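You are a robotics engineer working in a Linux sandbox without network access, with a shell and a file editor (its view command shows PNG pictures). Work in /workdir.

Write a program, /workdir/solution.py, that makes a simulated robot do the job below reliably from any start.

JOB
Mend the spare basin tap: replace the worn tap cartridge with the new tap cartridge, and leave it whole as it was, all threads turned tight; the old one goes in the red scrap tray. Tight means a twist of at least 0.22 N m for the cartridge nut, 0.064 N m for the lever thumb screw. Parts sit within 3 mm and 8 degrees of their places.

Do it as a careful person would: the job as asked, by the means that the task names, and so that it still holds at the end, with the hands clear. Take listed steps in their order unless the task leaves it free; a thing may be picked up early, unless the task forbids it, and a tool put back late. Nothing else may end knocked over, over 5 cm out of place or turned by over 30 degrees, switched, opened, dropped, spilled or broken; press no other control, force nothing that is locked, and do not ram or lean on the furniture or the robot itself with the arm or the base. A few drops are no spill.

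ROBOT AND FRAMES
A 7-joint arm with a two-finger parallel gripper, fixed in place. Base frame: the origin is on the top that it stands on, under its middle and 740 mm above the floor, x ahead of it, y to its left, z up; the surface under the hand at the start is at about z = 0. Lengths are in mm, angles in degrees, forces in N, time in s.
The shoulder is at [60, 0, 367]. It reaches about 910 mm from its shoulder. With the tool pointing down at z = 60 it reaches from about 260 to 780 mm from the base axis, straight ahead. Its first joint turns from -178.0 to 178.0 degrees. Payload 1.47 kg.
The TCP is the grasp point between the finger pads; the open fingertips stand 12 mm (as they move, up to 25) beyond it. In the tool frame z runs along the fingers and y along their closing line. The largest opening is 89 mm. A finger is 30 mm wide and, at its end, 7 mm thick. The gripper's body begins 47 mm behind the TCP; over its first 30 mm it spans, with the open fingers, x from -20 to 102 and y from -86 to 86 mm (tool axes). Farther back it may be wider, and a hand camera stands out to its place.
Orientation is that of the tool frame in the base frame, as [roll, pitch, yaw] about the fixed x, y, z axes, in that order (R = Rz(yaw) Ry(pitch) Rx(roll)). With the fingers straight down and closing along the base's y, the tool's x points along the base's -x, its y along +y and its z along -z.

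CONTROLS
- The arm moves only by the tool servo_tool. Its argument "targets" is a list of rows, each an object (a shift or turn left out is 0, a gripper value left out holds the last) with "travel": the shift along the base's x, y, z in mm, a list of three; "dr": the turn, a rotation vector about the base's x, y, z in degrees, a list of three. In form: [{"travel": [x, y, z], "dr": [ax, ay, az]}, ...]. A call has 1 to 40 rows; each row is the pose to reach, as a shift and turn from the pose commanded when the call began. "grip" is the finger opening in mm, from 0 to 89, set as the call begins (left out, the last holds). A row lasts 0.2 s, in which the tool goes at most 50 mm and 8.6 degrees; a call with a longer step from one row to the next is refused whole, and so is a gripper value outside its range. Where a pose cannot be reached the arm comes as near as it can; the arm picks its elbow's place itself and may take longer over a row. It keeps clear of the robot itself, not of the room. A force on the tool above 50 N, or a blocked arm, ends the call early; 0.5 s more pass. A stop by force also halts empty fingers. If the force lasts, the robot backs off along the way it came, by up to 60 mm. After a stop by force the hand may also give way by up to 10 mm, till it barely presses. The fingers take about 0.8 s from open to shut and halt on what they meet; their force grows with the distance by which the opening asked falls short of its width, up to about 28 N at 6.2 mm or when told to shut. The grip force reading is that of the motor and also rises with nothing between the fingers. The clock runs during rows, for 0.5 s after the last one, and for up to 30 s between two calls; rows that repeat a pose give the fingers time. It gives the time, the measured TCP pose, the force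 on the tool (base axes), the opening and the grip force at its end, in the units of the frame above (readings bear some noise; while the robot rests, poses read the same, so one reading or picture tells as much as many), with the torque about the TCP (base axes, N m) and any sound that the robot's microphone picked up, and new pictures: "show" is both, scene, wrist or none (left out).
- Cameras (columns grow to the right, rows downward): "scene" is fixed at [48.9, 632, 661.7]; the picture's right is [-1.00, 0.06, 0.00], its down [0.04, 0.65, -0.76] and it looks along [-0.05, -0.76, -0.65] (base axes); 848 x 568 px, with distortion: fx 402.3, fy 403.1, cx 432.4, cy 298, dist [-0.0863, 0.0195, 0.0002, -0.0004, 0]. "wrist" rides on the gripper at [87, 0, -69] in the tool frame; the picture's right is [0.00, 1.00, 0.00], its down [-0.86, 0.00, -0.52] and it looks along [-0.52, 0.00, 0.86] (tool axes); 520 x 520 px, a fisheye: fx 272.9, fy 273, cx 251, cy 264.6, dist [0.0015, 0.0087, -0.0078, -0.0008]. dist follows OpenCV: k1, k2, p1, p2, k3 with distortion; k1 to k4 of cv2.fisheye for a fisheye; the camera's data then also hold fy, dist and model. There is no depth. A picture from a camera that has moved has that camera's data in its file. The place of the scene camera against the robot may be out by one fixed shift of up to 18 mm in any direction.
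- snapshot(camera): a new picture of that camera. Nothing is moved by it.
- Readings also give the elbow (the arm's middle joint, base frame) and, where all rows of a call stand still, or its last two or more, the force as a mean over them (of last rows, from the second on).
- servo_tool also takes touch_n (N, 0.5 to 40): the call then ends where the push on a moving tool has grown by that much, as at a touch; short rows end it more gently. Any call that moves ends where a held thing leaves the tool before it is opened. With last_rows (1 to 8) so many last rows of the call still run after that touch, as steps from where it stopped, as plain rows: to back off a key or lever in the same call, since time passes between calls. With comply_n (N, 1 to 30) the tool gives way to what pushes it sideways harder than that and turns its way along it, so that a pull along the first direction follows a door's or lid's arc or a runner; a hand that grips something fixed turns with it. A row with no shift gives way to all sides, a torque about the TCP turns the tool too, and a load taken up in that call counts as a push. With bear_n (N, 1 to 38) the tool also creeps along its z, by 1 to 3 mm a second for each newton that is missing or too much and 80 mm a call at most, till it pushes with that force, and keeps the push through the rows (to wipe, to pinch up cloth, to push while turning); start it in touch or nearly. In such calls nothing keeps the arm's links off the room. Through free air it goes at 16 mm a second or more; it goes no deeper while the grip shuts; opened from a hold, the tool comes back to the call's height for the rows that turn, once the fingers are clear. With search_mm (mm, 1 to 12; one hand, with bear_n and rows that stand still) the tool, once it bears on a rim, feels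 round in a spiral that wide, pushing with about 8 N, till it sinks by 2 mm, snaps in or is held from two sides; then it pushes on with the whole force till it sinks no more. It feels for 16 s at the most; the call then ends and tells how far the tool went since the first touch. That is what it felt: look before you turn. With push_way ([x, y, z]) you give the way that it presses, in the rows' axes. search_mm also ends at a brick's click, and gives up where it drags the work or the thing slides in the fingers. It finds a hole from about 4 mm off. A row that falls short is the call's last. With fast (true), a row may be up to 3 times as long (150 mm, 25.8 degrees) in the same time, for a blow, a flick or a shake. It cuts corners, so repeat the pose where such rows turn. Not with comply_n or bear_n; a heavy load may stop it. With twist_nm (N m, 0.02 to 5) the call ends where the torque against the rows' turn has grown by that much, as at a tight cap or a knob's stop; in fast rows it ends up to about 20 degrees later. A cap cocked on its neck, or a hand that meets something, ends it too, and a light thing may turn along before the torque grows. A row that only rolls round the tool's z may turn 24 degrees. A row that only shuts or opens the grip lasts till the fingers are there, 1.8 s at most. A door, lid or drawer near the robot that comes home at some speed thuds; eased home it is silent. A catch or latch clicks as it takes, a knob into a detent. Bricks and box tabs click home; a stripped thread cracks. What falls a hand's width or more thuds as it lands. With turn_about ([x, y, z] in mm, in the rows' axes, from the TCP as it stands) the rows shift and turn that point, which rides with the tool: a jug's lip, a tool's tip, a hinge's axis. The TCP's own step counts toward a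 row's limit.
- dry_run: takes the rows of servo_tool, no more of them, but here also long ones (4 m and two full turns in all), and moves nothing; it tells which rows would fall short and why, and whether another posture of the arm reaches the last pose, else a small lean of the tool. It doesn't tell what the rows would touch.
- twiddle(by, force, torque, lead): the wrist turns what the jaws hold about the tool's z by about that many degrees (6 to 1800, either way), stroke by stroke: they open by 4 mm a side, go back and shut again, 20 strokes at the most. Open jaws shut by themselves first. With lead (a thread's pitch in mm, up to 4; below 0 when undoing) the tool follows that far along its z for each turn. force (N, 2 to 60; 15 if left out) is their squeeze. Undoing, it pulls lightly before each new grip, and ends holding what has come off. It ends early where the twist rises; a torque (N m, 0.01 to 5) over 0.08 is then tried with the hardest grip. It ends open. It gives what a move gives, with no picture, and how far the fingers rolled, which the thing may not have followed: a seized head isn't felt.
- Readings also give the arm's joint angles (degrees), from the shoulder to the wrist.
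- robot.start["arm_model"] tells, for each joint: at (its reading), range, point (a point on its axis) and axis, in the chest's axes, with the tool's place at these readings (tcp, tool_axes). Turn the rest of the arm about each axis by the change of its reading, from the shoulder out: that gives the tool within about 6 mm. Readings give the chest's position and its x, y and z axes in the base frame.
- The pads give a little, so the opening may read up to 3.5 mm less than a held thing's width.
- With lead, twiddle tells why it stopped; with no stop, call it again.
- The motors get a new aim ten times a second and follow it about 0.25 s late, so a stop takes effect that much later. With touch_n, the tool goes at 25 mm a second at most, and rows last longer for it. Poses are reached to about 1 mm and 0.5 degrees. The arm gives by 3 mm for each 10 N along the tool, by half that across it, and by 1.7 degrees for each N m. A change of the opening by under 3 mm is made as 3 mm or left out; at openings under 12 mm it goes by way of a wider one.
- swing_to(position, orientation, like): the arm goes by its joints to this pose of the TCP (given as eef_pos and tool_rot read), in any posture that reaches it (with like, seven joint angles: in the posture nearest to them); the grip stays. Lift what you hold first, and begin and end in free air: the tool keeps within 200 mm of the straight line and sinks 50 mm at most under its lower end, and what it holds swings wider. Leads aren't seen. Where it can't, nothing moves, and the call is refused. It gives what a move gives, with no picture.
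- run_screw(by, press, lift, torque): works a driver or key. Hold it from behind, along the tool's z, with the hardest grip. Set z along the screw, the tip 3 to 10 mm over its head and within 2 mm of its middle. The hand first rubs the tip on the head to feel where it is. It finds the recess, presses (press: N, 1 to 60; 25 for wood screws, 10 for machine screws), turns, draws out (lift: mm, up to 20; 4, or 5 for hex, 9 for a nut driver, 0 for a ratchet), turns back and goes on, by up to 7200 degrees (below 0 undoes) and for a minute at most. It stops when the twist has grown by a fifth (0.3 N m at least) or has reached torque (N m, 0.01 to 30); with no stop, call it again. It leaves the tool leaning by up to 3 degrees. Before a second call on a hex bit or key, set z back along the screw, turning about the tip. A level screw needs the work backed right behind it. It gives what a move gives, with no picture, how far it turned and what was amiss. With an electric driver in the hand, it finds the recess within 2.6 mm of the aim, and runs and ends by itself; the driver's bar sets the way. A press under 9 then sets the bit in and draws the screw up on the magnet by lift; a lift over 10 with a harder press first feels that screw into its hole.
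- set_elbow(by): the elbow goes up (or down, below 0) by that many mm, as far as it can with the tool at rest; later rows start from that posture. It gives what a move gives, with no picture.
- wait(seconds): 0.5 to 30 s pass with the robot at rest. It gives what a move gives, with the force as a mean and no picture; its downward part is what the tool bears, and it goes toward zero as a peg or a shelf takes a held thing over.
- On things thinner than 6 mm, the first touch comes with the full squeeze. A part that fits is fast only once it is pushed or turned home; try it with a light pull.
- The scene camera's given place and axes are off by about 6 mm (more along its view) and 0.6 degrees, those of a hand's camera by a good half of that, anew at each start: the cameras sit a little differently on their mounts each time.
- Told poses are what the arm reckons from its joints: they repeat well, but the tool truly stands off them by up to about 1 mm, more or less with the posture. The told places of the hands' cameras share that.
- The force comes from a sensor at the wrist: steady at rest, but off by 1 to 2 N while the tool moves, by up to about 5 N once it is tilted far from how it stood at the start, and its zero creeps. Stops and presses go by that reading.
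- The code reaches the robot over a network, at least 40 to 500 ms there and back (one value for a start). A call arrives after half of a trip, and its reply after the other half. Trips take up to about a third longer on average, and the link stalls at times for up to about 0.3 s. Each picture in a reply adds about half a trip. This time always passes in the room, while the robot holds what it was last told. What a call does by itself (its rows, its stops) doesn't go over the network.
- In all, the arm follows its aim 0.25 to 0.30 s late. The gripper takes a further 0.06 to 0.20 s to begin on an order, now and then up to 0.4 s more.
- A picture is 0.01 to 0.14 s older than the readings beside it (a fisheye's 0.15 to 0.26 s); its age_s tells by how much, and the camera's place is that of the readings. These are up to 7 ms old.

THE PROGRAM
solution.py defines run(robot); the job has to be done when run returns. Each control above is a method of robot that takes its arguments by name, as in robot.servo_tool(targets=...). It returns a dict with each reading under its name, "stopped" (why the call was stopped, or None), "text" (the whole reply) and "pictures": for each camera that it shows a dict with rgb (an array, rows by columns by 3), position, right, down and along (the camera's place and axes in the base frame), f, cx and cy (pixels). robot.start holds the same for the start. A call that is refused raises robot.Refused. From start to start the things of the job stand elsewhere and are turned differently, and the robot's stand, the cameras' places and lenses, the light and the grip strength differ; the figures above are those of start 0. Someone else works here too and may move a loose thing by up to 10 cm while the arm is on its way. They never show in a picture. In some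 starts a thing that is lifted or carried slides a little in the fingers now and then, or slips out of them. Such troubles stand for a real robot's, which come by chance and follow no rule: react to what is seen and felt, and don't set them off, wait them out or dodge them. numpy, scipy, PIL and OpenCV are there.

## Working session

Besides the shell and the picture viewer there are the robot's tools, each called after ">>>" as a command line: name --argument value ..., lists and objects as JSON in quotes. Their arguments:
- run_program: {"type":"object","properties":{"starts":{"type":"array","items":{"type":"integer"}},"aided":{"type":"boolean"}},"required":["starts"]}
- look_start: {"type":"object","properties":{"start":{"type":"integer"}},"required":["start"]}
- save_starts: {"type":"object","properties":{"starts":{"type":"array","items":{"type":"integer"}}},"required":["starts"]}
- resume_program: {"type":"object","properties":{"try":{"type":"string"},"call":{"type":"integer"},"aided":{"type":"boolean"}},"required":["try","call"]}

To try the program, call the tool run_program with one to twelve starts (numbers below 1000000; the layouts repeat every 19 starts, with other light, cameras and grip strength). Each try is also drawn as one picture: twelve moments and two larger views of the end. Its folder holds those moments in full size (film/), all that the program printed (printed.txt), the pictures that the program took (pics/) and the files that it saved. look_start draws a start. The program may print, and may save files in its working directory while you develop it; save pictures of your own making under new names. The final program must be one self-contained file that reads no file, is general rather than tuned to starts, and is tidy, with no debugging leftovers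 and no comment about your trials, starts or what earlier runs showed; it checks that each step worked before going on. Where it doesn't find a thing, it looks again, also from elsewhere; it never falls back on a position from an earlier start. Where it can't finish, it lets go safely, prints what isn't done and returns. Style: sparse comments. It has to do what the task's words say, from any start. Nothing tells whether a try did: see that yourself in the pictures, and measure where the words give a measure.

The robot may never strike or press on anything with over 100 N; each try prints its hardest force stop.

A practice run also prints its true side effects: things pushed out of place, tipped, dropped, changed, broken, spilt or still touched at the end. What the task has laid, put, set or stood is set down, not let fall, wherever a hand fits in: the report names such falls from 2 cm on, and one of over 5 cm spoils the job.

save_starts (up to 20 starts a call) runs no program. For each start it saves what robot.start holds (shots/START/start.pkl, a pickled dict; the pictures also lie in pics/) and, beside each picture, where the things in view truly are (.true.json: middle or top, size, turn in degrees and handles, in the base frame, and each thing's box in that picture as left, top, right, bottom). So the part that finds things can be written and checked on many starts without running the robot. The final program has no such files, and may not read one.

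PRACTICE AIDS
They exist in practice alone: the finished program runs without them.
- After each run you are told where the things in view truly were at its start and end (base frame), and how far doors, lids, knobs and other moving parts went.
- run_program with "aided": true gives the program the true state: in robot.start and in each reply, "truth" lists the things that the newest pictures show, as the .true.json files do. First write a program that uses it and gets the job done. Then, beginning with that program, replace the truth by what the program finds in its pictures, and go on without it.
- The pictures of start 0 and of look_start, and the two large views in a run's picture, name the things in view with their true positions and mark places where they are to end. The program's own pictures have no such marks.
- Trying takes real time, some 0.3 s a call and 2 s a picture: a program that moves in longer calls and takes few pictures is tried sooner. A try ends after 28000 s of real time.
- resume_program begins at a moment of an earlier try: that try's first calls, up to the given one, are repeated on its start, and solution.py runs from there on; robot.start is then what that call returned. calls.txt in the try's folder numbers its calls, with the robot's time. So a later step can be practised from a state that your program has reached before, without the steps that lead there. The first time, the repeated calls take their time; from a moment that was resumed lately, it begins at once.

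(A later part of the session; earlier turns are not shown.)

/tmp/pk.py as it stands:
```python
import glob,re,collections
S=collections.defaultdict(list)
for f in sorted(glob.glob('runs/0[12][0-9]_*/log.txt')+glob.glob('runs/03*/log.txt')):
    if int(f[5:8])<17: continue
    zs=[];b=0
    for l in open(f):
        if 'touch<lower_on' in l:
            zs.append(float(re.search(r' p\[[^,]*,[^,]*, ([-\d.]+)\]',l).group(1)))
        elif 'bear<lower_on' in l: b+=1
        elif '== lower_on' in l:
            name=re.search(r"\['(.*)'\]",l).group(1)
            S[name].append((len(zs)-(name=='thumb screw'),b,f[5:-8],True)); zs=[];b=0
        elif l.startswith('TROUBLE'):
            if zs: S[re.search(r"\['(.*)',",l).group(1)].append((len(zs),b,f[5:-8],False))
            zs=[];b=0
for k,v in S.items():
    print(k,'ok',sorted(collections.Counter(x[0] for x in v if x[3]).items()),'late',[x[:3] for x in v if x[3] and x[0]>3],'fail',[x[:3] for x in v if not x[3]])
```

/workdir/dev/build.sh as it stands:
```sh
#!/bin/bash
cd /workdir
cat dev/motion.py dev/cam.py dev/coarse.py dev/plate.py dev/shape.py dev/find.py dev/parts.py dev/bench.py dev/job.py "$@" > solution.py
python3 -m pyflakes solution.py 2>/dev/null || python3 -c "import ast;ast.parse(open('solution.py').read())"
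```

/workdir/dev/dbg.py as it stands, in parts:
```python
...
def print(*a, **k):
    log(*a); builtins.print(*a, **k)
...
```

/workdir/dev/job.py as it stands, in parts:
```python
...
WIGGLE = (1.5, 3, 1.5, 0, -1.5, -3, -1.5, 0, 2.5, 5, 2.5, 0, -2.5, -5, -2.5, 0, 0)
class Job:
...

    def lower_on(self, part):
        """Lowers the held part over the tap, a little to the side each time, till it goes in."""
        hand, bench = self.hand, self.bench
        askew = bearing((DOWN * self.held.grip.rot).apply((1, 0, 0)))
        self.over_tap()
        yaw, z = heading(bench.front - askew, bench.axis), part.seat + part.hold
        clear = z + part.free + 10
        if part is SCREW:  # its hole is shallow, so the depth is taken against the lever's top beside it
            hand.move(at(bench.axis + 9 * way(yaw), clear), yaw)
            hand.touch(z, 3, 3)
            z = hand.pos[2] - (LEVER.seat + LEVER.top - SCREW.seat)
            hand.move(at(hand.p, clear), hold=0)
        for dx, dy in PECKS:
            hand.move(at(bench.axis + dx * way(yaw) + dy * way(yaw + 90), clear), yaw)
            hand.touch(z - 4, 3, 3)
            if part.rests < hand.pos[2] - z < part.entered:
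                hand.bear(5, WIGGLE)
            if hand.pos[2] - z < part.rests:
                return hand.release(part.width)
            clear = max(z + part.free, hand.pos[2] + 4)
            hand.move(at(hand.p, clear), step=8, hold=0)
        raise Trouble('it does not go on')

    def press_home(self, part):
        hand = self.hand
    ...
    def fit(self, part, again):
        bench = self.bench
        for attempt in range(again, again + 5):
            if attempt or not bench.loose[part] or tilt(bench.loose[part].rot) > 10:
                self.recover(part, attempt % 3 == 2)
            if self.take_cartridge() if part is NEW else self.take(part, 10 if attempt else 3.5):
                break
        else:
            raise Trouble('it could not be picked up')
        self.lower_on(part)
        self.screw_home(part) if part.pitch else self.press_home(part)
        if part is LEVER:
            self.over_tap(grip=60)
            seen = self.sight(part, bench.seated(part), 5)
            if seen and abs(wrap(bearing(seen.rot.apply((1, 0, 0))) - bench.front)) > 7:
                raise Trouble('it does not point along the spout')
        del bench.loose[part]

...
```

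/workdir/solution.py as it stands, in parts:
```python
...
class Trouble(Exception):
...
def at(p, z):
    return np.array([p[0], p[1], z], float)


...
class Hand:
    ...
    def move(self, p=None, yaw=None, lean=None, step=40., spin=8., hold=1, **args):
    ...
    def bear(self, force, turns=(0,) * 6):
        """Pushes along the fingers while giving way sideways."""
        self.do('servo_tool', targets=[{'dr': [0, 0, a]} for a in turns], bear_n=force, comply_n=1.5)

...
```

```bash
cd /workdir; cat >> /tmp/pk.py <<'E'
for k,v in S.items(): print(k, sorted(collections.Counter((x[0],x[1]) for x in v if x[3] and x[1]).items()))
E
python3 /tmp/pk.py | tail -5; for r in 017_start56 017_start57 029_start113 031_start110; do echo $r; grep "touch<lower_on\|bear<lower_on\|TROUBLE\|== lower_on" runs/$r/log.txt | sed -E 's/^#[0-9]+ (touch|bear).* p\[[^,]*,[^,]*, ([-0-9.]+)\].*/\1 \2/' | cut -c1-50 | paste -s -d' ' | sed 's/touch //g; s/bear /b/g; s/ None cpu 0.[0-9]//g; s/  */ /g'; done
```

```text
new cartridge [((1, 1), 3), ((2, 1), 2)]
cartridge nut [((1, 1), 1), ((2, 1), 1)]
dome [((1, 1), 1)]
lever [((1, 1), 2), ((2, 1), 1), ((3, 1), 1), ((8, 1), 1)]
thumb screw []
017_start56
TROUBLE remove ['thumb screw', 0] it slipped out o TROUBLE remove ['thumb screw', 1] it could not be TROUBLE remove ['thumb screw', 2] it could not be TROUBLE fit ['new cartridge', 0] it slipped out of TROUBLE fit ['new cartridge', 1] it slipped out of #1019 _call<touch<lower_on {'touch_n': 3} t1884.3 #1022 _call<touch<lower_on {'touch_n': 3} t1888.8 #1023 _call<bear<lower_on {'bear_n': 5, 'comply_n' == lower_on ['new cartridge'] TROUBLE fit ['cartridge nut', 0] it slipped out of #1083 _call<touch<lower_on {'touch_n': 3} t2009.1 #1084 _call<bear<lower_on {'bear_n': 5, 'comply_n' #1087 _call<touch<lower_on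 {'touch_n': 3} t2017.7 #1088 _call<bear<lower_on {'bear_n': 5, 'comply_n' #1091 _call<touch<lower_on {'touch_n': 3} t2026.1 #1092 _call<bear<lower_on {'bear_n': 5, 'comply_n' #1095 _call<touch<lower_on {'touch_n': 3} t2034.7 #1098 _call<touch<lower_on {'touch_n': 3} t2039.3 #1099 _call<bear<lower_on {'bear_n': 5, 'comply_n' #1102 _call<touch<lower_on {'touch_n': 3} t2047.9 #1103 _call<bear<lower_on {'bear_n': 5, 'comply_n' #1106 _call<touch<lower_on {'touch_n': 3} t2056.4 #1109 _call<touch<lower_on {'touch_n': 3} t2061.1 #1110 _call<bear<lower_on {'bear_n': 5, 'comply_n' #1113 _call<touch<lower_on {'touch_n': 3} t2069.4 #1116 _call<touch<lower_on {'touch_n': 3} t2074.1 #1119 _call<touch<lower_on {'touch_n': 3} t2078.6 #1122 _call<touch<lower_on {'touch_n': 3} t2083.3 #1123 _call<bear<lower_on {'bear_n': 5, 'comply_n' #1126 _call<touch<lower_on {'touch_n': 3} t2091.6 #1129 _call<touch<lower_on {'touch_n': 3} t2096.2 #1132 _call<touch<lower_on {'touch_n': 3} t2099.9 TROUBLE fit ['cartridge nut', 1] it does not go on #1206 _call<touch<lower_on {'touch_n': 3} t2274.9 == lower_on ['cartridge nut'] #1236 _call<touch<lower_on {'touch_n': 3} t2397.9 == lower_on ['dome'] #1258 _call<touch<lower_on {'touch_n': 3} t2433.0 #1259 _call<bear<lower_on {'bear_n': 5, 'comply_n' == lower_on ['lever'] #1284 _call<touch<lower_on {'touch_n': 3} t2473.6 #1287 _call<touch<lower_on {'touch_n': 3} t2477.5 #1290 _call<touch<lower_on {'touch_n': 3} t2480.8 == lower_on ['thumb screw']
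017_start57
TROUBLE remove ['lever', 0] it slipped out of the TROUBLE remove ['dome', 0] it slipped out of the f TROUBLE remove ['cartridge nut', 0] it slipped out TROUBLE remove ['worn cartridge', 0] it slipped ou TROUBLE remove ['worn cartridge', 1] something is TROUBLE remove ['worn cartridge', 2] the hand cann TROUBLE remove ['worn cartridge', 3] something is #466 _call<touch<lower_on {'touch_n': 3} t1001.5 p #467 _call<bear<lower_on {'bear_n': 5, 'comply_n': #470 _call<touch<lower_on {'touch_n': 3} t1009.2 p #473 _call<touch<lower_on {'touch_n': 3} t1013.7 p #474 _call<bear<lower_on {'bear_n': 5, 'comply_n': #477 _call<touch<lower_on {'touch_n': 3} t1021.7 p #480 _call<touch<lower_on {'touch_n': 3} t1026.2 p #481 _call<bear<lower_on {'bear_n': 5, 'comply_n': #484 _call<touch<lower_on {'touch_n': 3} t1034.3 p #487 _call<touch<lower_on {'touch_n': 3} t1038.3 p #488 _call<bear<lower_on {'bear_n': 5, 'comply_n': #491 _call<touch<lower_on {'touch_n': 3} t1046.3 p #494 _call<touch<lower_on {'touch_n': 3} t1049.9 p #497 _call<touch<lower_on {'touch_n': 3} t1053.7 p #500 _call<touch<lower_on {'touch_n': 3} t1057.3 p #503 _call<touch<lower_on {'touch_n': 3} t1061.1 p #506 _call<touch<lower_on {'touch_n': 3} t1064.8 p #509 _call<touch<lower_on {'touch_n': 3} t1068.4 p #512 _call<touch<lower_on {'touch_n': 3} t1072.0 p TROUBLE fit ['new cartridge', 0] it does not go on #561 _call<touch<lower_on {'touch_n': 3} t1167.8 p == lower_on ['new cartridge'] #583 _call<touch<lower_on {'touch_n': 3} t1204.7 p == lower_on ['cartridge nut'] #611 _call<touch<lower_on {'touch_n': 3} t1324.4 p == lower_on ['dome'] #633 _call<touch<lower_on {'touch_n': 3} t1360.3 p == lower_on ['lever'] #658 _call<touch<lower_on {'touch_n': 3} t1396.7 p #661 _call<touch<lower_on {'touch_n': 3} t1401.1 p == lower_on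 ['thumb screw']
029_start113
TROUBLE remove ['lever', 0] it slipped out of the 166.3 b166.3 183.0 189.3 166.3 b166.2 166.2 b166.1 188.9 187.5 174.2 b166.3 177.7 b166.2 166.2 b166.2 189.0 189.7 189.6 188.9 190.2 TROUBLE fit ['new cartridge', 0] it does not go on 184.6 163.7 == lower_on ['new cartridge'] 144.3 == lower_on ['cartridge nut'] 141.4 == lower_on ['dome'] 189.6 191.4 TROUBLE fit ['lever', 0] it slipped out of the fin 187.8 187.9 187.7 188.2 187.8 187.9 187.9 187.7 176.0 == lower_on ['lever'] TROUBLE fit ['thumb screw', 0] something is in the 201.4 198.6 == lower_on ['thumb screw']
031_start110
163.9 == lower_on ['new cartridge'] 144.6 == lower_on ['cartridge nut'] 141.0 == lower_on ['dome'] 182.3 181.6 b180.1 180.3 b180.0 180.2 b180.0 181.0 b180.0 182.2 180.4 b180.2 182.0 186.1 180.1 b179.9 180.3 b180.0 182.1 187.1 192.4 191.8 TROUBLE fit ['lever', 0] it does not go on call 33 175.4 == lower_on ['lever'] 200.2 197.3 == lower_on ['thumb screw']
```

```bash
cd /workdir; python3 - <<'E'
s=open('dev/job.py').read()
s=s.replace("    def lower_on(self, part):\n","    def lower_on(self, part, wiggles):\n")
s=s.replace("""                hand.bear(5, WIGGLE)
""","""                hand.bear(5, WIGGLE)
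                wiggles -= 1
""")
s=s.replace("""            hand.move(at(hand.p, clear), step=8, hold=0)
        raise Trouble('it does not go on')""","""            hand.move(at(hand.p, clear), step=8, hold=0)
            if not wiggles:  # it may have slid in the fingers, and is better taken anew
                break
        raise Trouble('it does not go on')""")
s=s.replace("        self.lower_on(part)\n","        self.lower_on(part, 2 + 2 * again)\n")
open('dev/job.py','w').write(s)
E
dev/build.sh; wc -l solution.py; awk 'length>120' solution.py; grep -n "truth\|open(\|pickle\|print(" solution.py; grep -n "#" solution.py; grep -n -A26 "def lower_on" solution.py; cp solution.py dev/final_b.txt
```

```text
1360 solution.py
1357:            print('Not done: %s (%s)' % (task, reason), *(later[0] for later in steps[count + 1:]), sep='; ')
1360:    print('The tap is mended.')
15:SPARE = 18.  # by which the fingers open wider than what they take
521:    lies: tuple  # roll and pitch of each way it may come to rest
522:    width: float  # between the pads
523:    seat: float  # height of its foot when fitted
524:    hold: float  # TCP over its foot
525:    top: float  # over its foot, where the fingertips press on it
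526:    free: float  # over its seat: clear of the tap,
527:    entered: float  # on its way in,
528:    rests: float  # and all the way in, but not yet fastened
530:    tight: float = 0.  # N m
688:            if part is LEVER:  # upside down, it is best turned over with its blade toward the robot
752:Held = namedtuple('Held', 'part grip lean usual')  # grip: its pose in the tool's axes; lean: to set it down with
765:    # Looking
948:                best = max(best, (seen * (1 + 2 * sign), pose), key=first)  # chrome may mirror the board
957:    # Feeling
990:    # Taking and putting down
1183:    # The tap
1233:        if part is SCREW:  # its hole is shallow, so the depth is taken against the lever's top beside it
1248:            if not wiggles:  # it may have slid in the fingers, and is better taken anew
1292:    # The steps
1226:    def lower_on(self, part, wiggles):
1227-        """Lowers the held part over the tap, a little to the side each time, till it goes in."""
1228-        hand, bench = self.hand, self.bench
1229-        askew = bearing((DOWN * self.held.grip.rot).apply((1, 0, 0)))
1230-        self.over_tap()
1231-        yaw, z = heading(bench.front - askew, bench.axis), part.seat + part.hold
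1232-        clear = z + part.free + 10
1233-        if part is SCREW:  # its hole is shallow, so the depth is taken against the lever's top beside it
1234-            hand.move(at(bench.axis + 9 * way(yaw), clear), yaw)
1235-            hand.touch(z, 3, 3)
1236-            z = hand.pos[2] - (LEVER.seat + LEVER.top - SCREW.seat)
1237-            hand.move(at(hand.p, clear), hold=0)
1238-        for dx, dy in PECKS:
1239-            hand.move(at(bench.axis + dx * way(yaw) + dy * way(yaw + 90), clear), yaw)
1240-            hand.touch(z - 4, 3, 3)
1241-            if part.rests < hand.pos[2] - z < part.entered:
1242-                hand.bear(5, WIGGLE)
1243-                wiggles -= 1
1244-            if hand.pos[2] - z < part.rests:
1245-                return hand.release(part.width)
1246-            clear = max(z + part.free, hand.pos[2] + 4)
1247-            hand.move(at(hand.p, clear), step=8, hold=0)
1248-            if not wiggles:  # it may have slid in the fingers, and is better taken anew
1249-                break
1250-        raise Trouble('it does not go on')
1251-
1252-    def press_home(self, part):
```

>>> run_program --starts '[127,128,129,130,131,132,133,134,135,136,137,138]'

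```text
start 127: the program ran to its end; ended at 798 s after 409 calls; force stops 0; side effects: none; picture: runs/032_start127/film.png
truly, at the start (base frame, mm): new tap cartridge middle [537.0, 181.0, 45.0], turned 180.0 degrees; tap dome middle [640.0, 46.0, 127.0], turned 135.0 degrees; tap lever middle [663.0, 69.0, 162.0], turned 135.0 degrees; lever thumb screw middle [640.0, 46.0, 172.0], turned 135.0 degrees; red scrap tray inside top [389.0, 248.0, 16.0], turned 135.0 degrees; red scrap tray middle [389.0, 248.0, 23.0], turned 135.0 degrees
truly, at the end (base frame, mm): tap dome middle [640.0, 47.0, 127.0], turned 135.0 degrees; tap lever middle [663.0, 70.0, 162.0], turned 135.0 degrees; lever thumb screw middle [640.0, 47.0, 172.0], turned 12.0 degrees; worn tap cartridge middle [394.0, 252.0, 49.0], turned 135.0 degrees; red scrap tray inside top [389.0, 248.0, 16.0], turned 135.0 degrees; spare basin tap middle [667.0, 74.0, 66.0], turned 135.0 degrees; tap repair board middle [650.0, 57.0, 6.0], turned 135.0 degrees; tap leaflet middle [403.0, -167.0, 133.0], turned 126.0 degrees; red scrap tray middle [389.0, 248.0, 23.0], turned 135.0 degrees
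The tap is mended.

start 128: the program ran to its end; ended at 663 s after 323 calls; force stops 0; side effects: none; picture: runs/032_start128/film.png
truly, at the start (base frame, mm): new tap cartridge middle [545.0, 50.0, 45.0], turned 72.0 degrees; tap dome middle [605.0, -60.0, 127.0], turned 135.0 degrees; tap lever middle [628.0, -37.0, 162.0], turned 135.0 degrees; lever thumb screw middle [605.0, -60.0, 172.0], turned 135.0 degrees; red scrap tray inside top [353.0, 142.0, 16.0], turned 135.0 degrees; tap leaflet middle [383.0, -278.0, 133.0], turned 138.0 degrees
truly, at the end (base frame, mm): tap dome middle [604.0, -60.0, 127.0], turned 135.0 degrees; tap lever middle [627.0, -37.0, 162.0], turned 135.0 degrees; lever thumb screw middle [604.0, -60.0, 172.0], turned 91.0 degrees; worn tap cartridge middle [357.0, 145.0, 49.0], turned 135.0 degrees; red scrap tray inside top [353.0, 142.0, 16.0], turned 135.0 degrees; spare basin tap middle [631.0, -33.0, 66.0], turned 135.0 degrees; tap repair board middle [615.0, -49.0, 6.0], turned 135.0 degrees; tap leaflet middle [383.0, -278.0, 133.0], turned 138.0 degrees; red scrap tray middle [353.0, 142.0, 23.0], turned 135.0 degrees
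The tap is mended.

start 129: the program ran to its end; ended at 737 s after 321 calls; force stops 0; side effects: none; picture: runs/032_start129/film.png
truly, at the start (base frame, mm): new tap cartridge middle [479.0, 125.0, 45.0], turned -3.0 degrees; tap dome middle [534.0, 11.0, 127.0], turned 135.0 degrees; tap lever middle [557.0, 34.0, 162.0], turned 135.0 degrees; lever thumb screw middle [534.0, 11.0, 172.0], turned 135.0 degrees; red scrap tray inside top [283.0, 212.0, 16.0], turned 135.0 degrees; spare basin tap middle [561.0, 38.0, 66.0], turned 135.0 degrees; tap repair board middle [544.0, 21.0, 6.0], turned 135.0 degrees; tap leaflet middle [357.0, -263.0, 133.0], turned 127.0 degrees; red scrap tray middle [283.0, 212.0, 23.0], turned 135.0 degrees
truly, at the end (base frame, mm): tap dome middle [534.0, 10.0, 127.0], turned 135.0 degrees; tap lever middle [557.0, 33.0, 162.0], turned 135.0 degrees; lever thumb screw middle [534.0, 10.0, 172.0], turned 87.0 degrees; worn tap cartridge middle [287.0, 215.0, 49.0], turned 135.0 degrees; red scrap tray inside top [283.0, 212.0, 16.0], turned 135.0 degrees; spare basin tap middle [561.0, 37.0, 66.0], turned 135.0 degrees; tap repair board middle [544.0, 21.0, 6.0], turned 135.0 degrees; tap leaflet middle [357.0, -263.0, 133.0], turned 127.0 degrees; red scrap tray middle [283.0, 212.0, 23.0], turned 135.0 degrees
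The tap is mended.

start 130: the program ran to its end; ended at 652 s after 332 calls; force stops 0; side effects: none; picture: runs/032_start130/film.png
truly, at the start (base frame, mm): new tap cartridge middle [565.0, 334.0, 45.0], turned -112.0 degrees; tap dome middle [605.0, 82.0, 127.0], turned 135.0 degrees; tap lever middle [628.0, 105.0, 162.0], turned 135.0 degrees; lever thumb screw middle [605.0, 82.0, 172.0], turned 135.0 degrees; red scrap tray inside top [353.0, 283.0, 16.0], turned 135.0 degrees; tap leaflet middle [386.0, -148.0, 133.0], turned 153.0 degrees
truly, at the end (base frame, mm): tap dome middle [604.0, 82.0, 127.0], turned 140.0 degrees; tap lever middle [628.0, 104.0, 162.0], turned 133.0 degrees; lever thumb screw middle [604.0, 82.0, 172.0], turned 65.0 degrees; worn tap cartridge middle [360.0, 284.0, 49.0], turned 135.0 degrees; red scrap tray inside top [353.0, 283.0, 16.0], turned 135.0 degrees; spare basin tap middle [631.0, 109.0, 66.0], turned 135.0 degrees; tap repair board middle [615.0, 92.0, 6.0], turned 135.0 degrees; tap leaflet middle [386.0, -148.0, 133.0], turned 153.0 degrees; red scrap tray middle [353.0, 283.0, 23.0], turned 135.0 degrees
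The tap is mended.

start 131: the program ran to its end; ended at 643 s after 323 calls; force stops 0; side effects: none; picture: runs/032_start131/film.png
truly, at the start (base frame, mm): new tap cartridge middle [523.0, 148.0, 45.0], turned 73.0 degrees; tap dome middle [640.0, -25.0, 127.0], turned 135.0 degrees; tap lever middle [663.0, -2.0, 162.0], turned 135.0 degrees; lever thumb screw middle [640.0, -25.0, 172.0], turned 135.0 degrees; red scrap tray inside top [389.0, 177.0, 16.0], turned 135.0 degrees; red scrap tray middle [389.0, 177.0, 23.0], turned 135.0 degrees; tap leaflet middle [400.0, -260.0, 133.0], turned 119.0 degrees; spare basin tap middle [667.0, 2.0, 66.0], turned 135.0 degrees
truly, at the end (base frame, mm): tap dome middle [639.0, -25.0, 127.0], turned 134.0 degrees; tap lever middle [662.0, -1.0, 162.0], turned 135.0 degrees; lever thumb screw middle [639.0, -25.0, 172.0], turned 89.0 degrees; worn tap cartridge middle [394.0, 182.0, 49.0], turned 135.0 degrees; red scrap tray inside top [389.0, 177.0, 16.0], turned 135.0 degrees; spare basin tap middle [666.0, 2.0, 66.0], turned 135.0 degrees; tap repair board middle [650.0, -14.0, 6.0], turned 135.0 degrees; tap leaflet middle [400.0, -260.0, 133.0], turned 119.0 degrees; red scrap tray middle [389.0, 177.0, 23.0], turned 135.0 degrees
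The tap is mended.

start 132: the program ran to its end; ended at 1093 s after 512 calls; force stops 0; side effects: none; picture: runs/032_start132/film.png
truly, at the start (base frame, mm): new tap cartridge middle [383.0, 490.0, 45.0], turned 142.0 degrees; tap dome middle [520.0, 485.0, 127.0], turned 180.0 degrees; tap lever middle [520.0, 518.0, 162.0], turned 180.0 degrees; lever thumb screw middle [520.0, 485.0, 172.0], turned 180.0 degrees; red scrap tray inside top [200.0, 450.0, 16.0], turned 180.0 degrees; red scrap tray middle [200.0, 450.0, 23.0], turned 180.0 degrees
truly, at the end (base frame, mm): tap dome middle [519.0, 485.0, 127.0], turned 180.0 degrees; tap lever middle [519.0, 518.0, 162.0], turned 180.0 degrees; lever thumb screw middle [519.0, 485.0, 172.0], turned 126.0 degrees; worn tap cartridge middle [203.0, 456.0, 49.0], turned -180.0 degrees; red scrap tray inside top [200.0, 450.0, 16.0], turned 180.0 degrees; spare basin tap middle [519.0, 524.0, 66.0], turned 180.0 degrees; tap repair board middle [520.0, 500.0, 6.0], turned 180.0 degrees; tap leaflet middle [482.0, 179.0, 133.0], turned 177.0 degrees; red scrap tray middle [200.0, 450.0, 23.0], turned 180.0 degrees
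The tap is mended.

start 133: the program ran to its end; ended at 662 s after 320 calls; force stops 0; side effects: none; picture: runs/032_start133/film.png
truly, at the start (base frame, mm): new tap cartridge middle [566.0, 101.0, 45.0], turned -155.0 degrees; tap dome middle [640.0, -24.0, 127.0], turned 135.0 degrees; tap lever middle [663.0, -1.0, 162.0], turned 135.0 degrees; lever thumb screw middle [640.0, -24.0, 172.0], turned 135.0 degrees; red scrap tray inside top [489.0, 224.0, 16.0], turned -38.0 degrees; red scrap tray middle [489.0, 224.0, 23.0], turned -38.0 degrees
truly, at the end (base frame, mm): tap dome middle [640.0, -24.0, 127.0], turned 142.0 degrees; tap lever middle [662.0, -1.0, 162.0], turned 137.0 degrees; lever thumb screw middle [640.0, -24.0, 172.0], turned 85.0 degrees; worn tap cartridge middle [494.0, 224.0, 49.0], turned 135.0 degrees; red scrap tray inside top [489.0, 224.0, 16.0], turned -38.0 degrees; spare basin tap middle [667.0, 3.0, 66.0], turned 135.0 degrees; tap repair board middle [650.0, -14.0, 6.0], turned 135.0 degrees; tap leaflet middle [439.0, -220.0, 133.0], turned 138.0 degrees; red scrap tray middle [489.0, 224.0, 23.0], turned -38.0 degrees
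The tap is mended.

start 134: the program ran to its end; ended at 713 s after 374 calls; force stops 0; side effects: none; picture: runs/032_start134/film.png
truly, at the start (base frame, mm): new tap cartridge middle [484.0, 140.0, 45.0], turned 67.0 degrees; tap dome middle [605.0, 82.0, 127.0], turned 135.0 degrees; tap lever middle [628.0, 105.0, 162.0], turned 135.0 degrees; lever thumb screw middle [605.0, 82.0, 172.0], turned 135.0 degrees; red scrap tray inside top [444.0, 300.0, 16.0], turned -93.0 degrees; tap leaflet middle [351.0, -171.0, 133.0], turned 147.0 degrees
truly, at the end (base frame, mm): tap dome middle [605.0, 82.0, 127.0], turned 135.0 degrees; tap lever middle [628.0, 104.0, 162.0], turned 134.0 degrees; lever thumb screw middle [605.0, 82.0, 172.0], turned 77.0 degrees; worn tap cartridge middle [451.0, 302.0, 49.0], turned 136.0 degrees; red scrap tray inside top [444.0, 300.0, 16.0], turned -93.0 degrees; spare basin tap middle [632.0, 109.0, 66.0], turned 135.0 degrees; tap repair board middle [615.0, 92.0, 6.0], turned 135.0 degrees; red scrap tray middle [444.0, 300.0, 23.0], turned -93.0 degrees; tap leaflet middle [351.0, -171.0, 133.0], turned 147.0 degrees
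The tap is mended.

start 135: the program ran to its end; ended at 755 s after 363 calls; force stops 0; side effects: none; picture: runs/032_start135/film.png
truly, at the start (base frame, mm): new tap cartridge middle [407.0, 231.0, 45.0], turned 54.0 degrees; tap dome middle [569.0, 117.0, 127.0], turned 135.0 degrees; tap lever middle [592.0, 140.0, 162.0], turned 135.0 degrees; lever thumb screw middle [569.0, 117.0, 172.0], turned 135.0 degrees; red scrap tray inside top [318.0, 318.0, 16.0], turned 135.0 degrees; red scrap tray middle [318.0, 318.0, 23.0], turned 135.0 degrees
truly, at the end (base frame, mm): tap dome middle [569.0, 117.0, 127.0], turned 135.0 degrees; tap lever middle [593.0, 139.0, 162.0], turned 132.0 degrees; lever thumb screw middle [569.0, 117.0, 172.0], turned 71.0 degrees; worn tap cartridge middle [324.0, 320.0, 49.0], turned 135.0 degrees; red scrap tray inside top [318.0, 318.0, 16.0], turned 135.0 degrees; spare basin tap middle [596.0, 144.0, 66.0], turned 135.0 degrees; tap repair board middle [580.0, 127.0, 6.0], turned 135.0 degrees; red scrap tray middle [318.0, 318.0, 23.0], turned 135.0 degrees
The tap is mended.

start 136: the program ran to its end; ended at 661 s after 326 calls; force stops 0; side effects: none; picture: runs/032_start136/film.png
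truly, at the start (base frame, mm): new tap cartridge middle [531.0, 205.0, 45.0], turned -105.0 degrees; tap dome middle [640.0, 46.0, 127.0], turned 135.0 degrees; tap lever middle [663.0, 69.0, 162.0], turned 135.0 degrees; lever thumb screw middle [640.0, 46.0, 172.0], turned 135.0 degrees; red scrap tray inside top [389.0, 248.0, 16.0], turned 135.0 degrees; red scrap tray middle [389.0, 248.0, 23.0], turned 135.0 degrees; spare basin tap middle [667.0, 73.0, 66.0], turned 135.0 degrees; tap repair board middle [651.0, 57.0, 6.0], turned 135.0 degrees
truly, at the end (base frame, mm): tap dome middle [640.0, 46.0, 127.0], turned 135.0 degrees; tap lever middle [663.0, 69.0, 162.0], turned 134.0 degrees; lever thumb screw middle [640.0, 46.0, 172.0], turned 80.0 degrees; worn tap cartridge middle [393.0, 251.0, 49.0], turned 135.0 degrees; red scrap tray inside top [389.0, 248.0, 16.0], turned 135.0 degrees; spare basin tap middle [667.0, 73.0, 66.0], turned 135.0 degrees; tap repair board middle [650.0, 57.0, 6.0], turned 135.0 degrees; tap leaflet middle [380.0, -151.0, 133.0], turned 120.0 degrees; red scrap tray middle [389.0, 248.0, 23.0], turned 135.0 degrees
The tap is mended.

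start 137: the program ran to its end; ended at 694 s after 327 calls; force stops 0; side effects: none; picture: runs/032_start137/film.png
truly, at the start (base frame, mm): new tap cartridge middle [468.0, 46.0, 45.0], turned -159.0 degrees; tap dome middle [569.0, 46.0, 127.0], turned 135.0 degrees; tap lever middle [592.0, 69.0, 162.0], turned 135.0 degrees; lever thumb screw middle [569.0, 46.0, 172.0], turned 135.0 degrees; red scrap tray inside top [318.0, 248.0, 16.0], turned 135.0 degrees; red scrap tray middle [318.0, 248.0, 23.0], turned 135.0 degrees
truly, at the end (base frame, mm): tap dome middle [569.0, 47.0, 127.0], turned 135.0 degrees; tap lever middle [592.0, 70.0, 162.0], turned 134.0 degrees; lever thumb screw middle [569.0, 47.0, 172.0], turned 81.0 degrees; worn tap cartridge middle [324.0, 250.0, 49.0], turned 135.0 degrees; red scrap tray inside top [318.0, 248.0, 16.0], turned 135.0 degrees; spare basin tap middle [596.0, 74.0, 66.0], turned 135.0 degrees; tap repair board middle [580.0, 57.0, 6.0], turned 135.0 degrees; tap leaflet middle [402.0, -158.0, 133.0], turned 135.0 degrees; red scrap tray middle [318.0, 248.0, 23.0], turned 135.0 degrees
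The tap is mended.

start 138: the program ran to its end; ended at 675 s after 320 calls; force stops 0; side effects: none; picture: runs/032_start138/film.png
truly, at the start (base frame, mm): new tap cartridge middle [525.0, 128.0, 45.0], turned 33.0 degrees; tap dome middle [640.0, -24.0, 127.0], turned 135.0 degrees; tap lever middle [663.0, -1.0, 162.0], turned 135.0 degrees; lever thumb screw middle [640.0, -24.0, 172.0], turned 135.0 degrees; red scrap tray inside top [489.0, 222.0, 16.0], turned -148.0 degrees; tap leaflet middle [442.0, -247.0, 133.0], turned 142.0 degrees
truly, at the end (base frame, mm): tap dome middle [639.0, -24.0, 127.0], turned 135.0 degrees; tap lever middle [663.0, -1.0, 162.0], turned 134.0 degrees; lever thumb screw middle [639.0, -24.0, 172.0], turned 98.0 degrees; worn tap cartridge middle [493.0, 223.0, 49.0], turned 135.0 degrees; red scrap tray inside top [489.0, 222.0, 16.0], turned -148.0 degrees; spare basin tap middle [666.0, 3.0, 66.0], turned 135.0 degrees; tap repair board middle [650.0, -14.0, 6.0], turned 135.0 degrees; tap leaflet middle [442.0, -247.0, 133.0], turned 142.0 degrees; red scrap tray middle [489.0, 222.0, 23.0], turned -148.0 degrees
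The tap is mended.
```

```bash
cd /workdir; for s in 127 128 129 130 131 132 133 134 135 136 137 138; do echo -n "$s: "; wc -l < runs/032_start$s/calls.txt | tr '\n' ' '; grep -c snapshot runs/032_start$s/calls.txt | tr '\n' ' '; grep -c twiddle runs/032_start$s/calls.txt; done; head -5 runs/032_start128/calls.txt; ls runs/032_start132; for s in 128 127 132 134 135; do echo $s; awk '/snapshot|twiddle|dry_run|swing/ {printf "%s:%s ", $1, substr($0, match($0,/snapshot|twiddle|dry_run|swing/),2)}' runs/032_start$s/calls.txt; echo; done
```

```text
127: 409 49 4
128: 323 35 4
129: 321 35 4
130: 332 34 4
131: 323 35 4
132: 512 78 4
133: 320 35 4
134: 374 42 4
135: 363 45 4
136: 326 34 4
137: 327 35 4
138: 320 35 4
1 0.9 s servo_tool
2 2.0 s servo_tool
3 4.6 s swing_to
4 8.0 s servo_tool
5 8.2 s snapshot
calls.txt
film
film.png
pics
printed.txt
solution.py
128
3:sw 5:sn 8:sn 11:sn 13:sn 15:sn 17:sn 19:sn 35:sn 81:sn 84:sn 97:sn 100:sn 113:sn 116:sn 163:sn 166:sn 174:sn 176:sn 185:sn 187:sn 190:sn 192:sn 194:sn 196:sn 209:sn 223:sn 231:sn 236:tw 238:tw 250:sn 258:sn 272:sn 280:sn 293:sn 294:sn 297:sn 305:sn 313:tw 315:tw 
127
2:sn 5:sn 8:sn 10:sn 12:sn 14:sn 16:sn 32:sn 78:sn 81:sn 95:sn 98:sn 111:sn 114:sn 161:sn 164:sn 172:sn 174:sn 183:sn 185:sn 188:sn 190:sn 192:sn 194:sn 207:sn 221:sn 229:sn 234:tw 236:tw 248:sn 256:sn 270:sn 278:sn 294:sn 295:sn 298:sn 307:sn 310:sn 312:sn 314:sn 316:sn 318:sn 320:sn 322:dr 333:dr 344:sn 346:sn 348:sn 350:dr 362:dr 373:sw 376:sn 378:sn 380:sn 383:sn 391:sn 399:tw 401:tw 
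132
2:sn 5:sn 8:sn 10:sn 12:sn 14:sn 16:sn 35:sn 82:sn 85:sn 98:sn 101:sn 114:sn 117:sn 163:sn 166:sn 174:sn 183:sn 185:sn 188:sn 190:sn 192:sn 194:sn 207:sn 227:sn 230:sn 232:sn 234:sn 236:sn 238:sn 240:sn 243:sn 245:sn 247:sn 250:sn 252:sn 254:sn 257:sn 259:sn 261:sn 263:sn 266:sn 268:sn 270:sn 272:sn 285:sn 316:sn 319:sn 321:sn 323:sn 325:sn 327:sn 329:sn 332:sn 334:sn 336:sn 339:sn 341:sn 343:sn 345:dr 356:dr 367:sn 369:sn 371:sn 373:sn 376:sn 378:sn 380:sn 382:sn 395:sn 409:sn 417:sn 422:tw 424:tw 436:sn 444:sn 458:sn 466:sn 482:sn 483:sn 486:sn 494:sn 502:tw 504:tw 
134
3:sw 5:sn 8:sn 11:sn 13:sn 15:sn 17:sn 19:sn 38:sn 84:sn 87:sn 100:sn 103:sn 116:sn 119:sn 166:sn 169:sn 177:sn 186:sn 188:sn 191:sn 193:sn 195:sn 197:sn 210:sn 224:sn 228:sn 231:sn 233:sn 235:sn 237:sn 239:sn 241:sn 245:sn 253:sn 258:tw 260:tw 273:sn 281:sn 295:sn 303:sn 343:sn 344:sn 347:sn 355:sn 363:tw 365:tw 
135
2:sn 5:sn 8:sn 10:sn 12:sn 14:sn 16:sn 35:sn 81:sn 84:sn 97:sn 100:sn 113:sn 116:sn 163:sn 166:sn 174:sn 176:sn 185:sn 187:sn 190:sn 192:sn 194:sn 196:sn 209:sn 223:sn 231:sn 236:tw 238:tw 250:sn 258:sn 273:sn 282:sn 290:sn 293:sn 295:sn 297:sn 299:sn 301:sn 303:sn 306:sn 308:sn 316:sn 333:sn 334:sn 337:sn 345:sn 353:tw 355:tw 
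```

View /workdir/runs/032_start132/film.png

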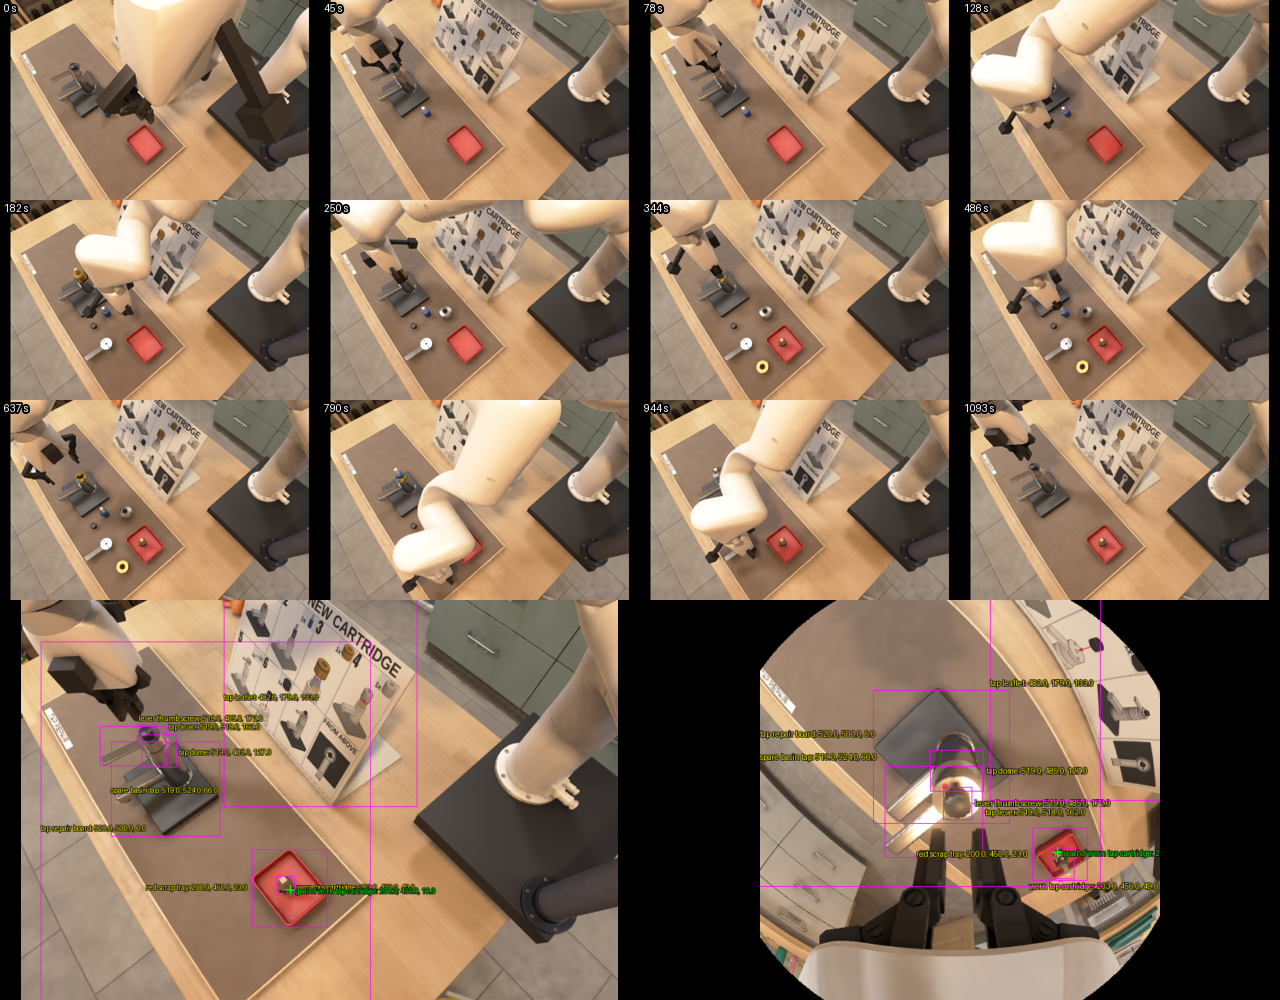

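View /workdir/runs/032_start127/film.png

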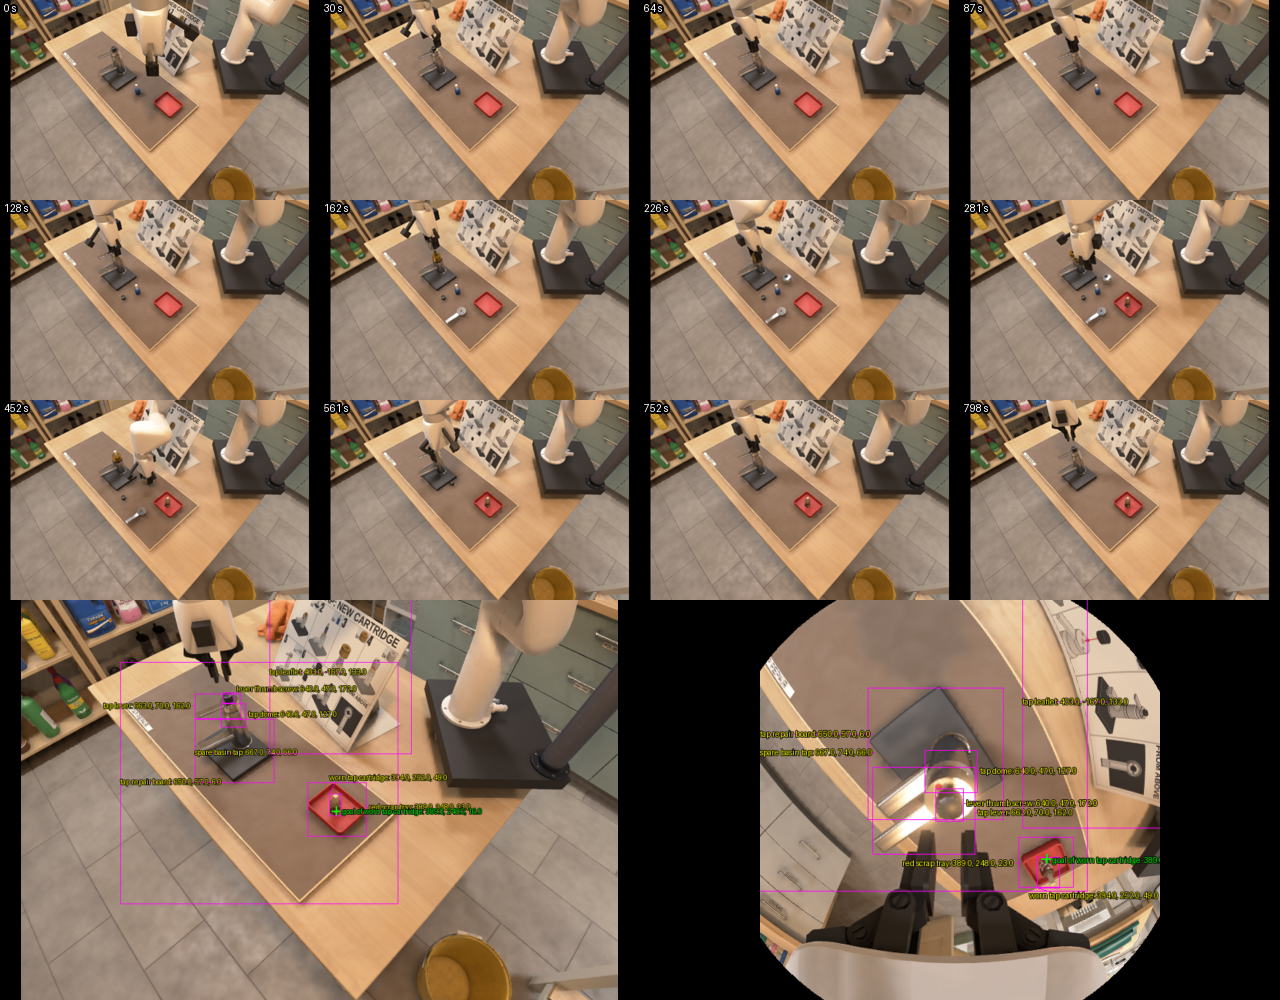

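```bash
cd /workdir; ls runs/032_start132/pics | head -8; ls runs/032_start132/pics | wc -l; cat > /tmp/m.py <<'E'
import glob,cv2,numpy as np,re
def pics(s):
    calls=[int(l.split()[0]) for l in open(f'runs/032_start{s}/calls.txt') if 'snapshot' in l]
    fs=sorted(f for f in glob.glob(f'runs/032_start{s}/pics/*wrist*') if f.endswith(('png','jpg')))
    return dict(zip(calls,fs[-len(calls):]))
rows=[]
for s,cs in ((127,(298,307,318,320,346,383)),(132,(194,207,227,240,285,341)),(134,(210,224,228,237,239,245)),(135,(273,282,290,299,301,308))):
    P=pics(s);r=[]
    for c in cs:
        im=cv2.imread(P[c])[130:450,95:415].copy()
        cv2.putText(im,f'{s} #{c}',(4,16),0,0.55,(0,255,255),2);r.append(im)
    rows.append(np.hstack(r))
cv2.imwrite('/tmp/retries.png',np.vstack(rows))
E
python3 /tmp/m.py
```

```text
000_scene.json
000_scene.png
000_wrist.json
000_wrist.png
002_wrist.json
002_wrist.png
006_wrist.json
006_wrist.png
160
```

View /tmp/retries.png

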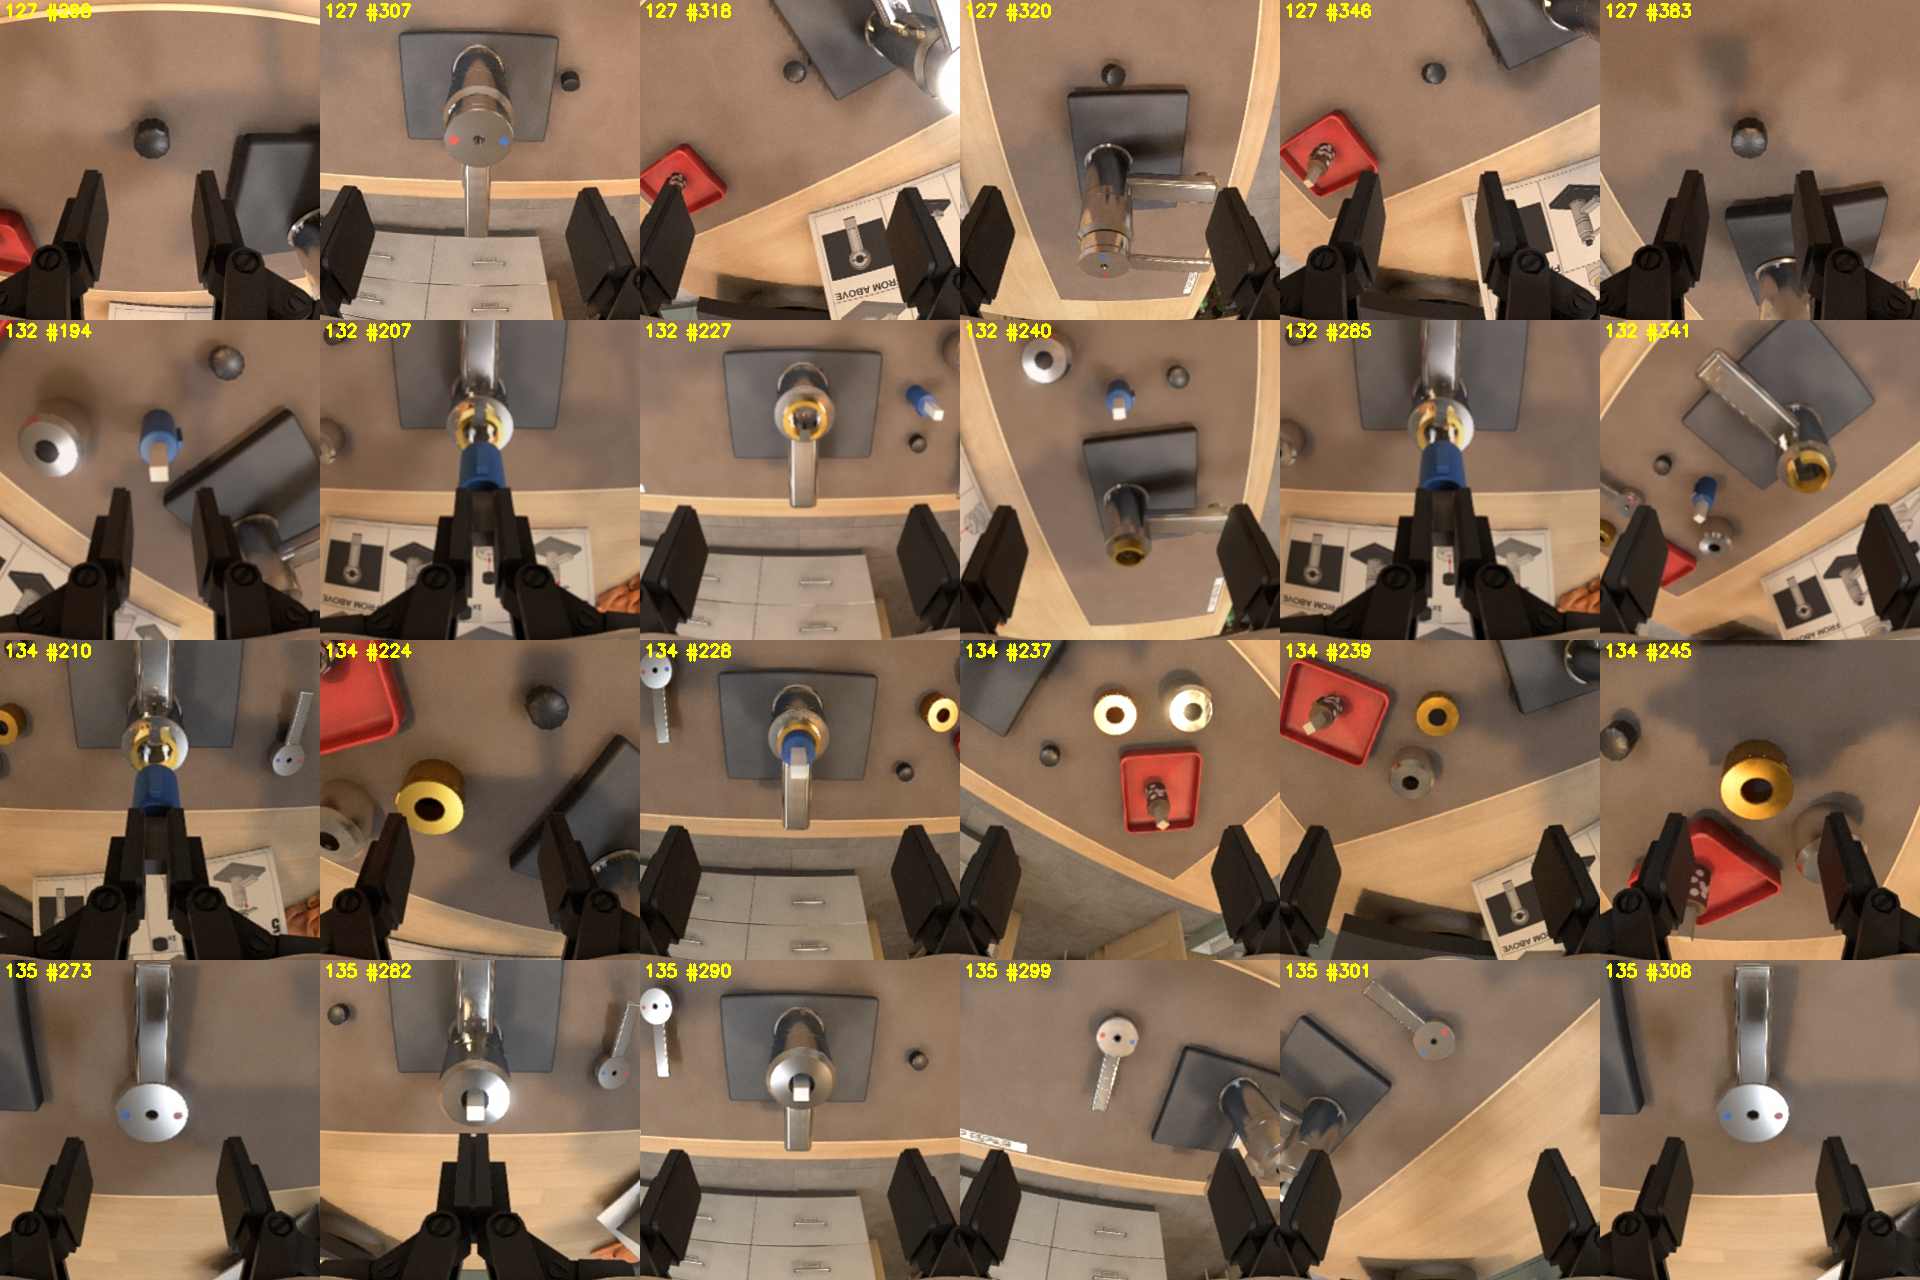

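```bash
cd /workdir; cmp solution.py dev/final_b.txt && cat > solution.py <<'E'
def run(robot):
    r = robot.snapshot(camera='wrist')
    s = robot.start
    print(s.get('eef_pos'), s.get('tool_rot'), s.get('opening'))
    for t in r.get('truth', []):
        if 'centre' in t and ('new' in t['name'] or 'basin' in t['name']):
            print(t['name'], t['centre'], t['yaw'], t['tilt'])
E
sed -n '205,226p;283,315p' runs/032_start132/calls.txt | paste -s | cut -c1-1500
```

```text
205 337.1 s servo_tool	206 339.3 s servo_tool	207 339.5 s snapshot	208 340.7 s servo_tool	209 344.2 s servo_tool	210 348.3 s servo_tool	211 349.8 s servo_tool	212 350.9 s servo_tool	213 353.5 s servo_tool	214 357.6 s servo_tool	215 359.2 s servo_tool	216 360.4 s servo_tool	217 362.0 s servo_tool	218 363.1 s servo_tool	219 364.2 s servo_tool	220 366.7 s servo_tool	221 368.9 s servo_tool	222 370.3 s servo_tool	223 371.8 s servo_tool	224 374.3 s servo_tool	225 379.1 s servo_tool	226 380.6 s servo_tool	283 511.6 s servo_tool	284 513.1 s servo_tool	285 513.2 s snapshot	286 514.5 s servo_tool	287 517.9 s servo_tool	288 522.0 s servo_tool	289 523.5 s servo_tool	290 524.6 s servo_tool	291 525.9 s servo_tool	292 527.0 s servo_tool	293 528.1 s servo_tool	294 531.1 s servo_tool	295 535.2 s servo_tool	296 536.7 s servo_tool	297 537.9 s servo_tool	298 540.5 s servo_tool	299 544.6 s servo_tool	300 546.1 s servo_tool	301 547.3 s servo_tool	302 549.5 s servo_tool	303 553.7 s servo_tool	304 555.2 s servo_tool	305 556.3 s servo_tool	306 558.2 s servo_tool	307 559.3 s servo_tool	308 561.2 s servo_tool	309 563.8 s servo_tool	310 566.0 s servo_tool	311 568.3 s servo_tool	312 569.8 s servo_tool	313 572.3 s servo_tool	314 577.0 s servo_tool	315 578.5 s servo_tool
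```

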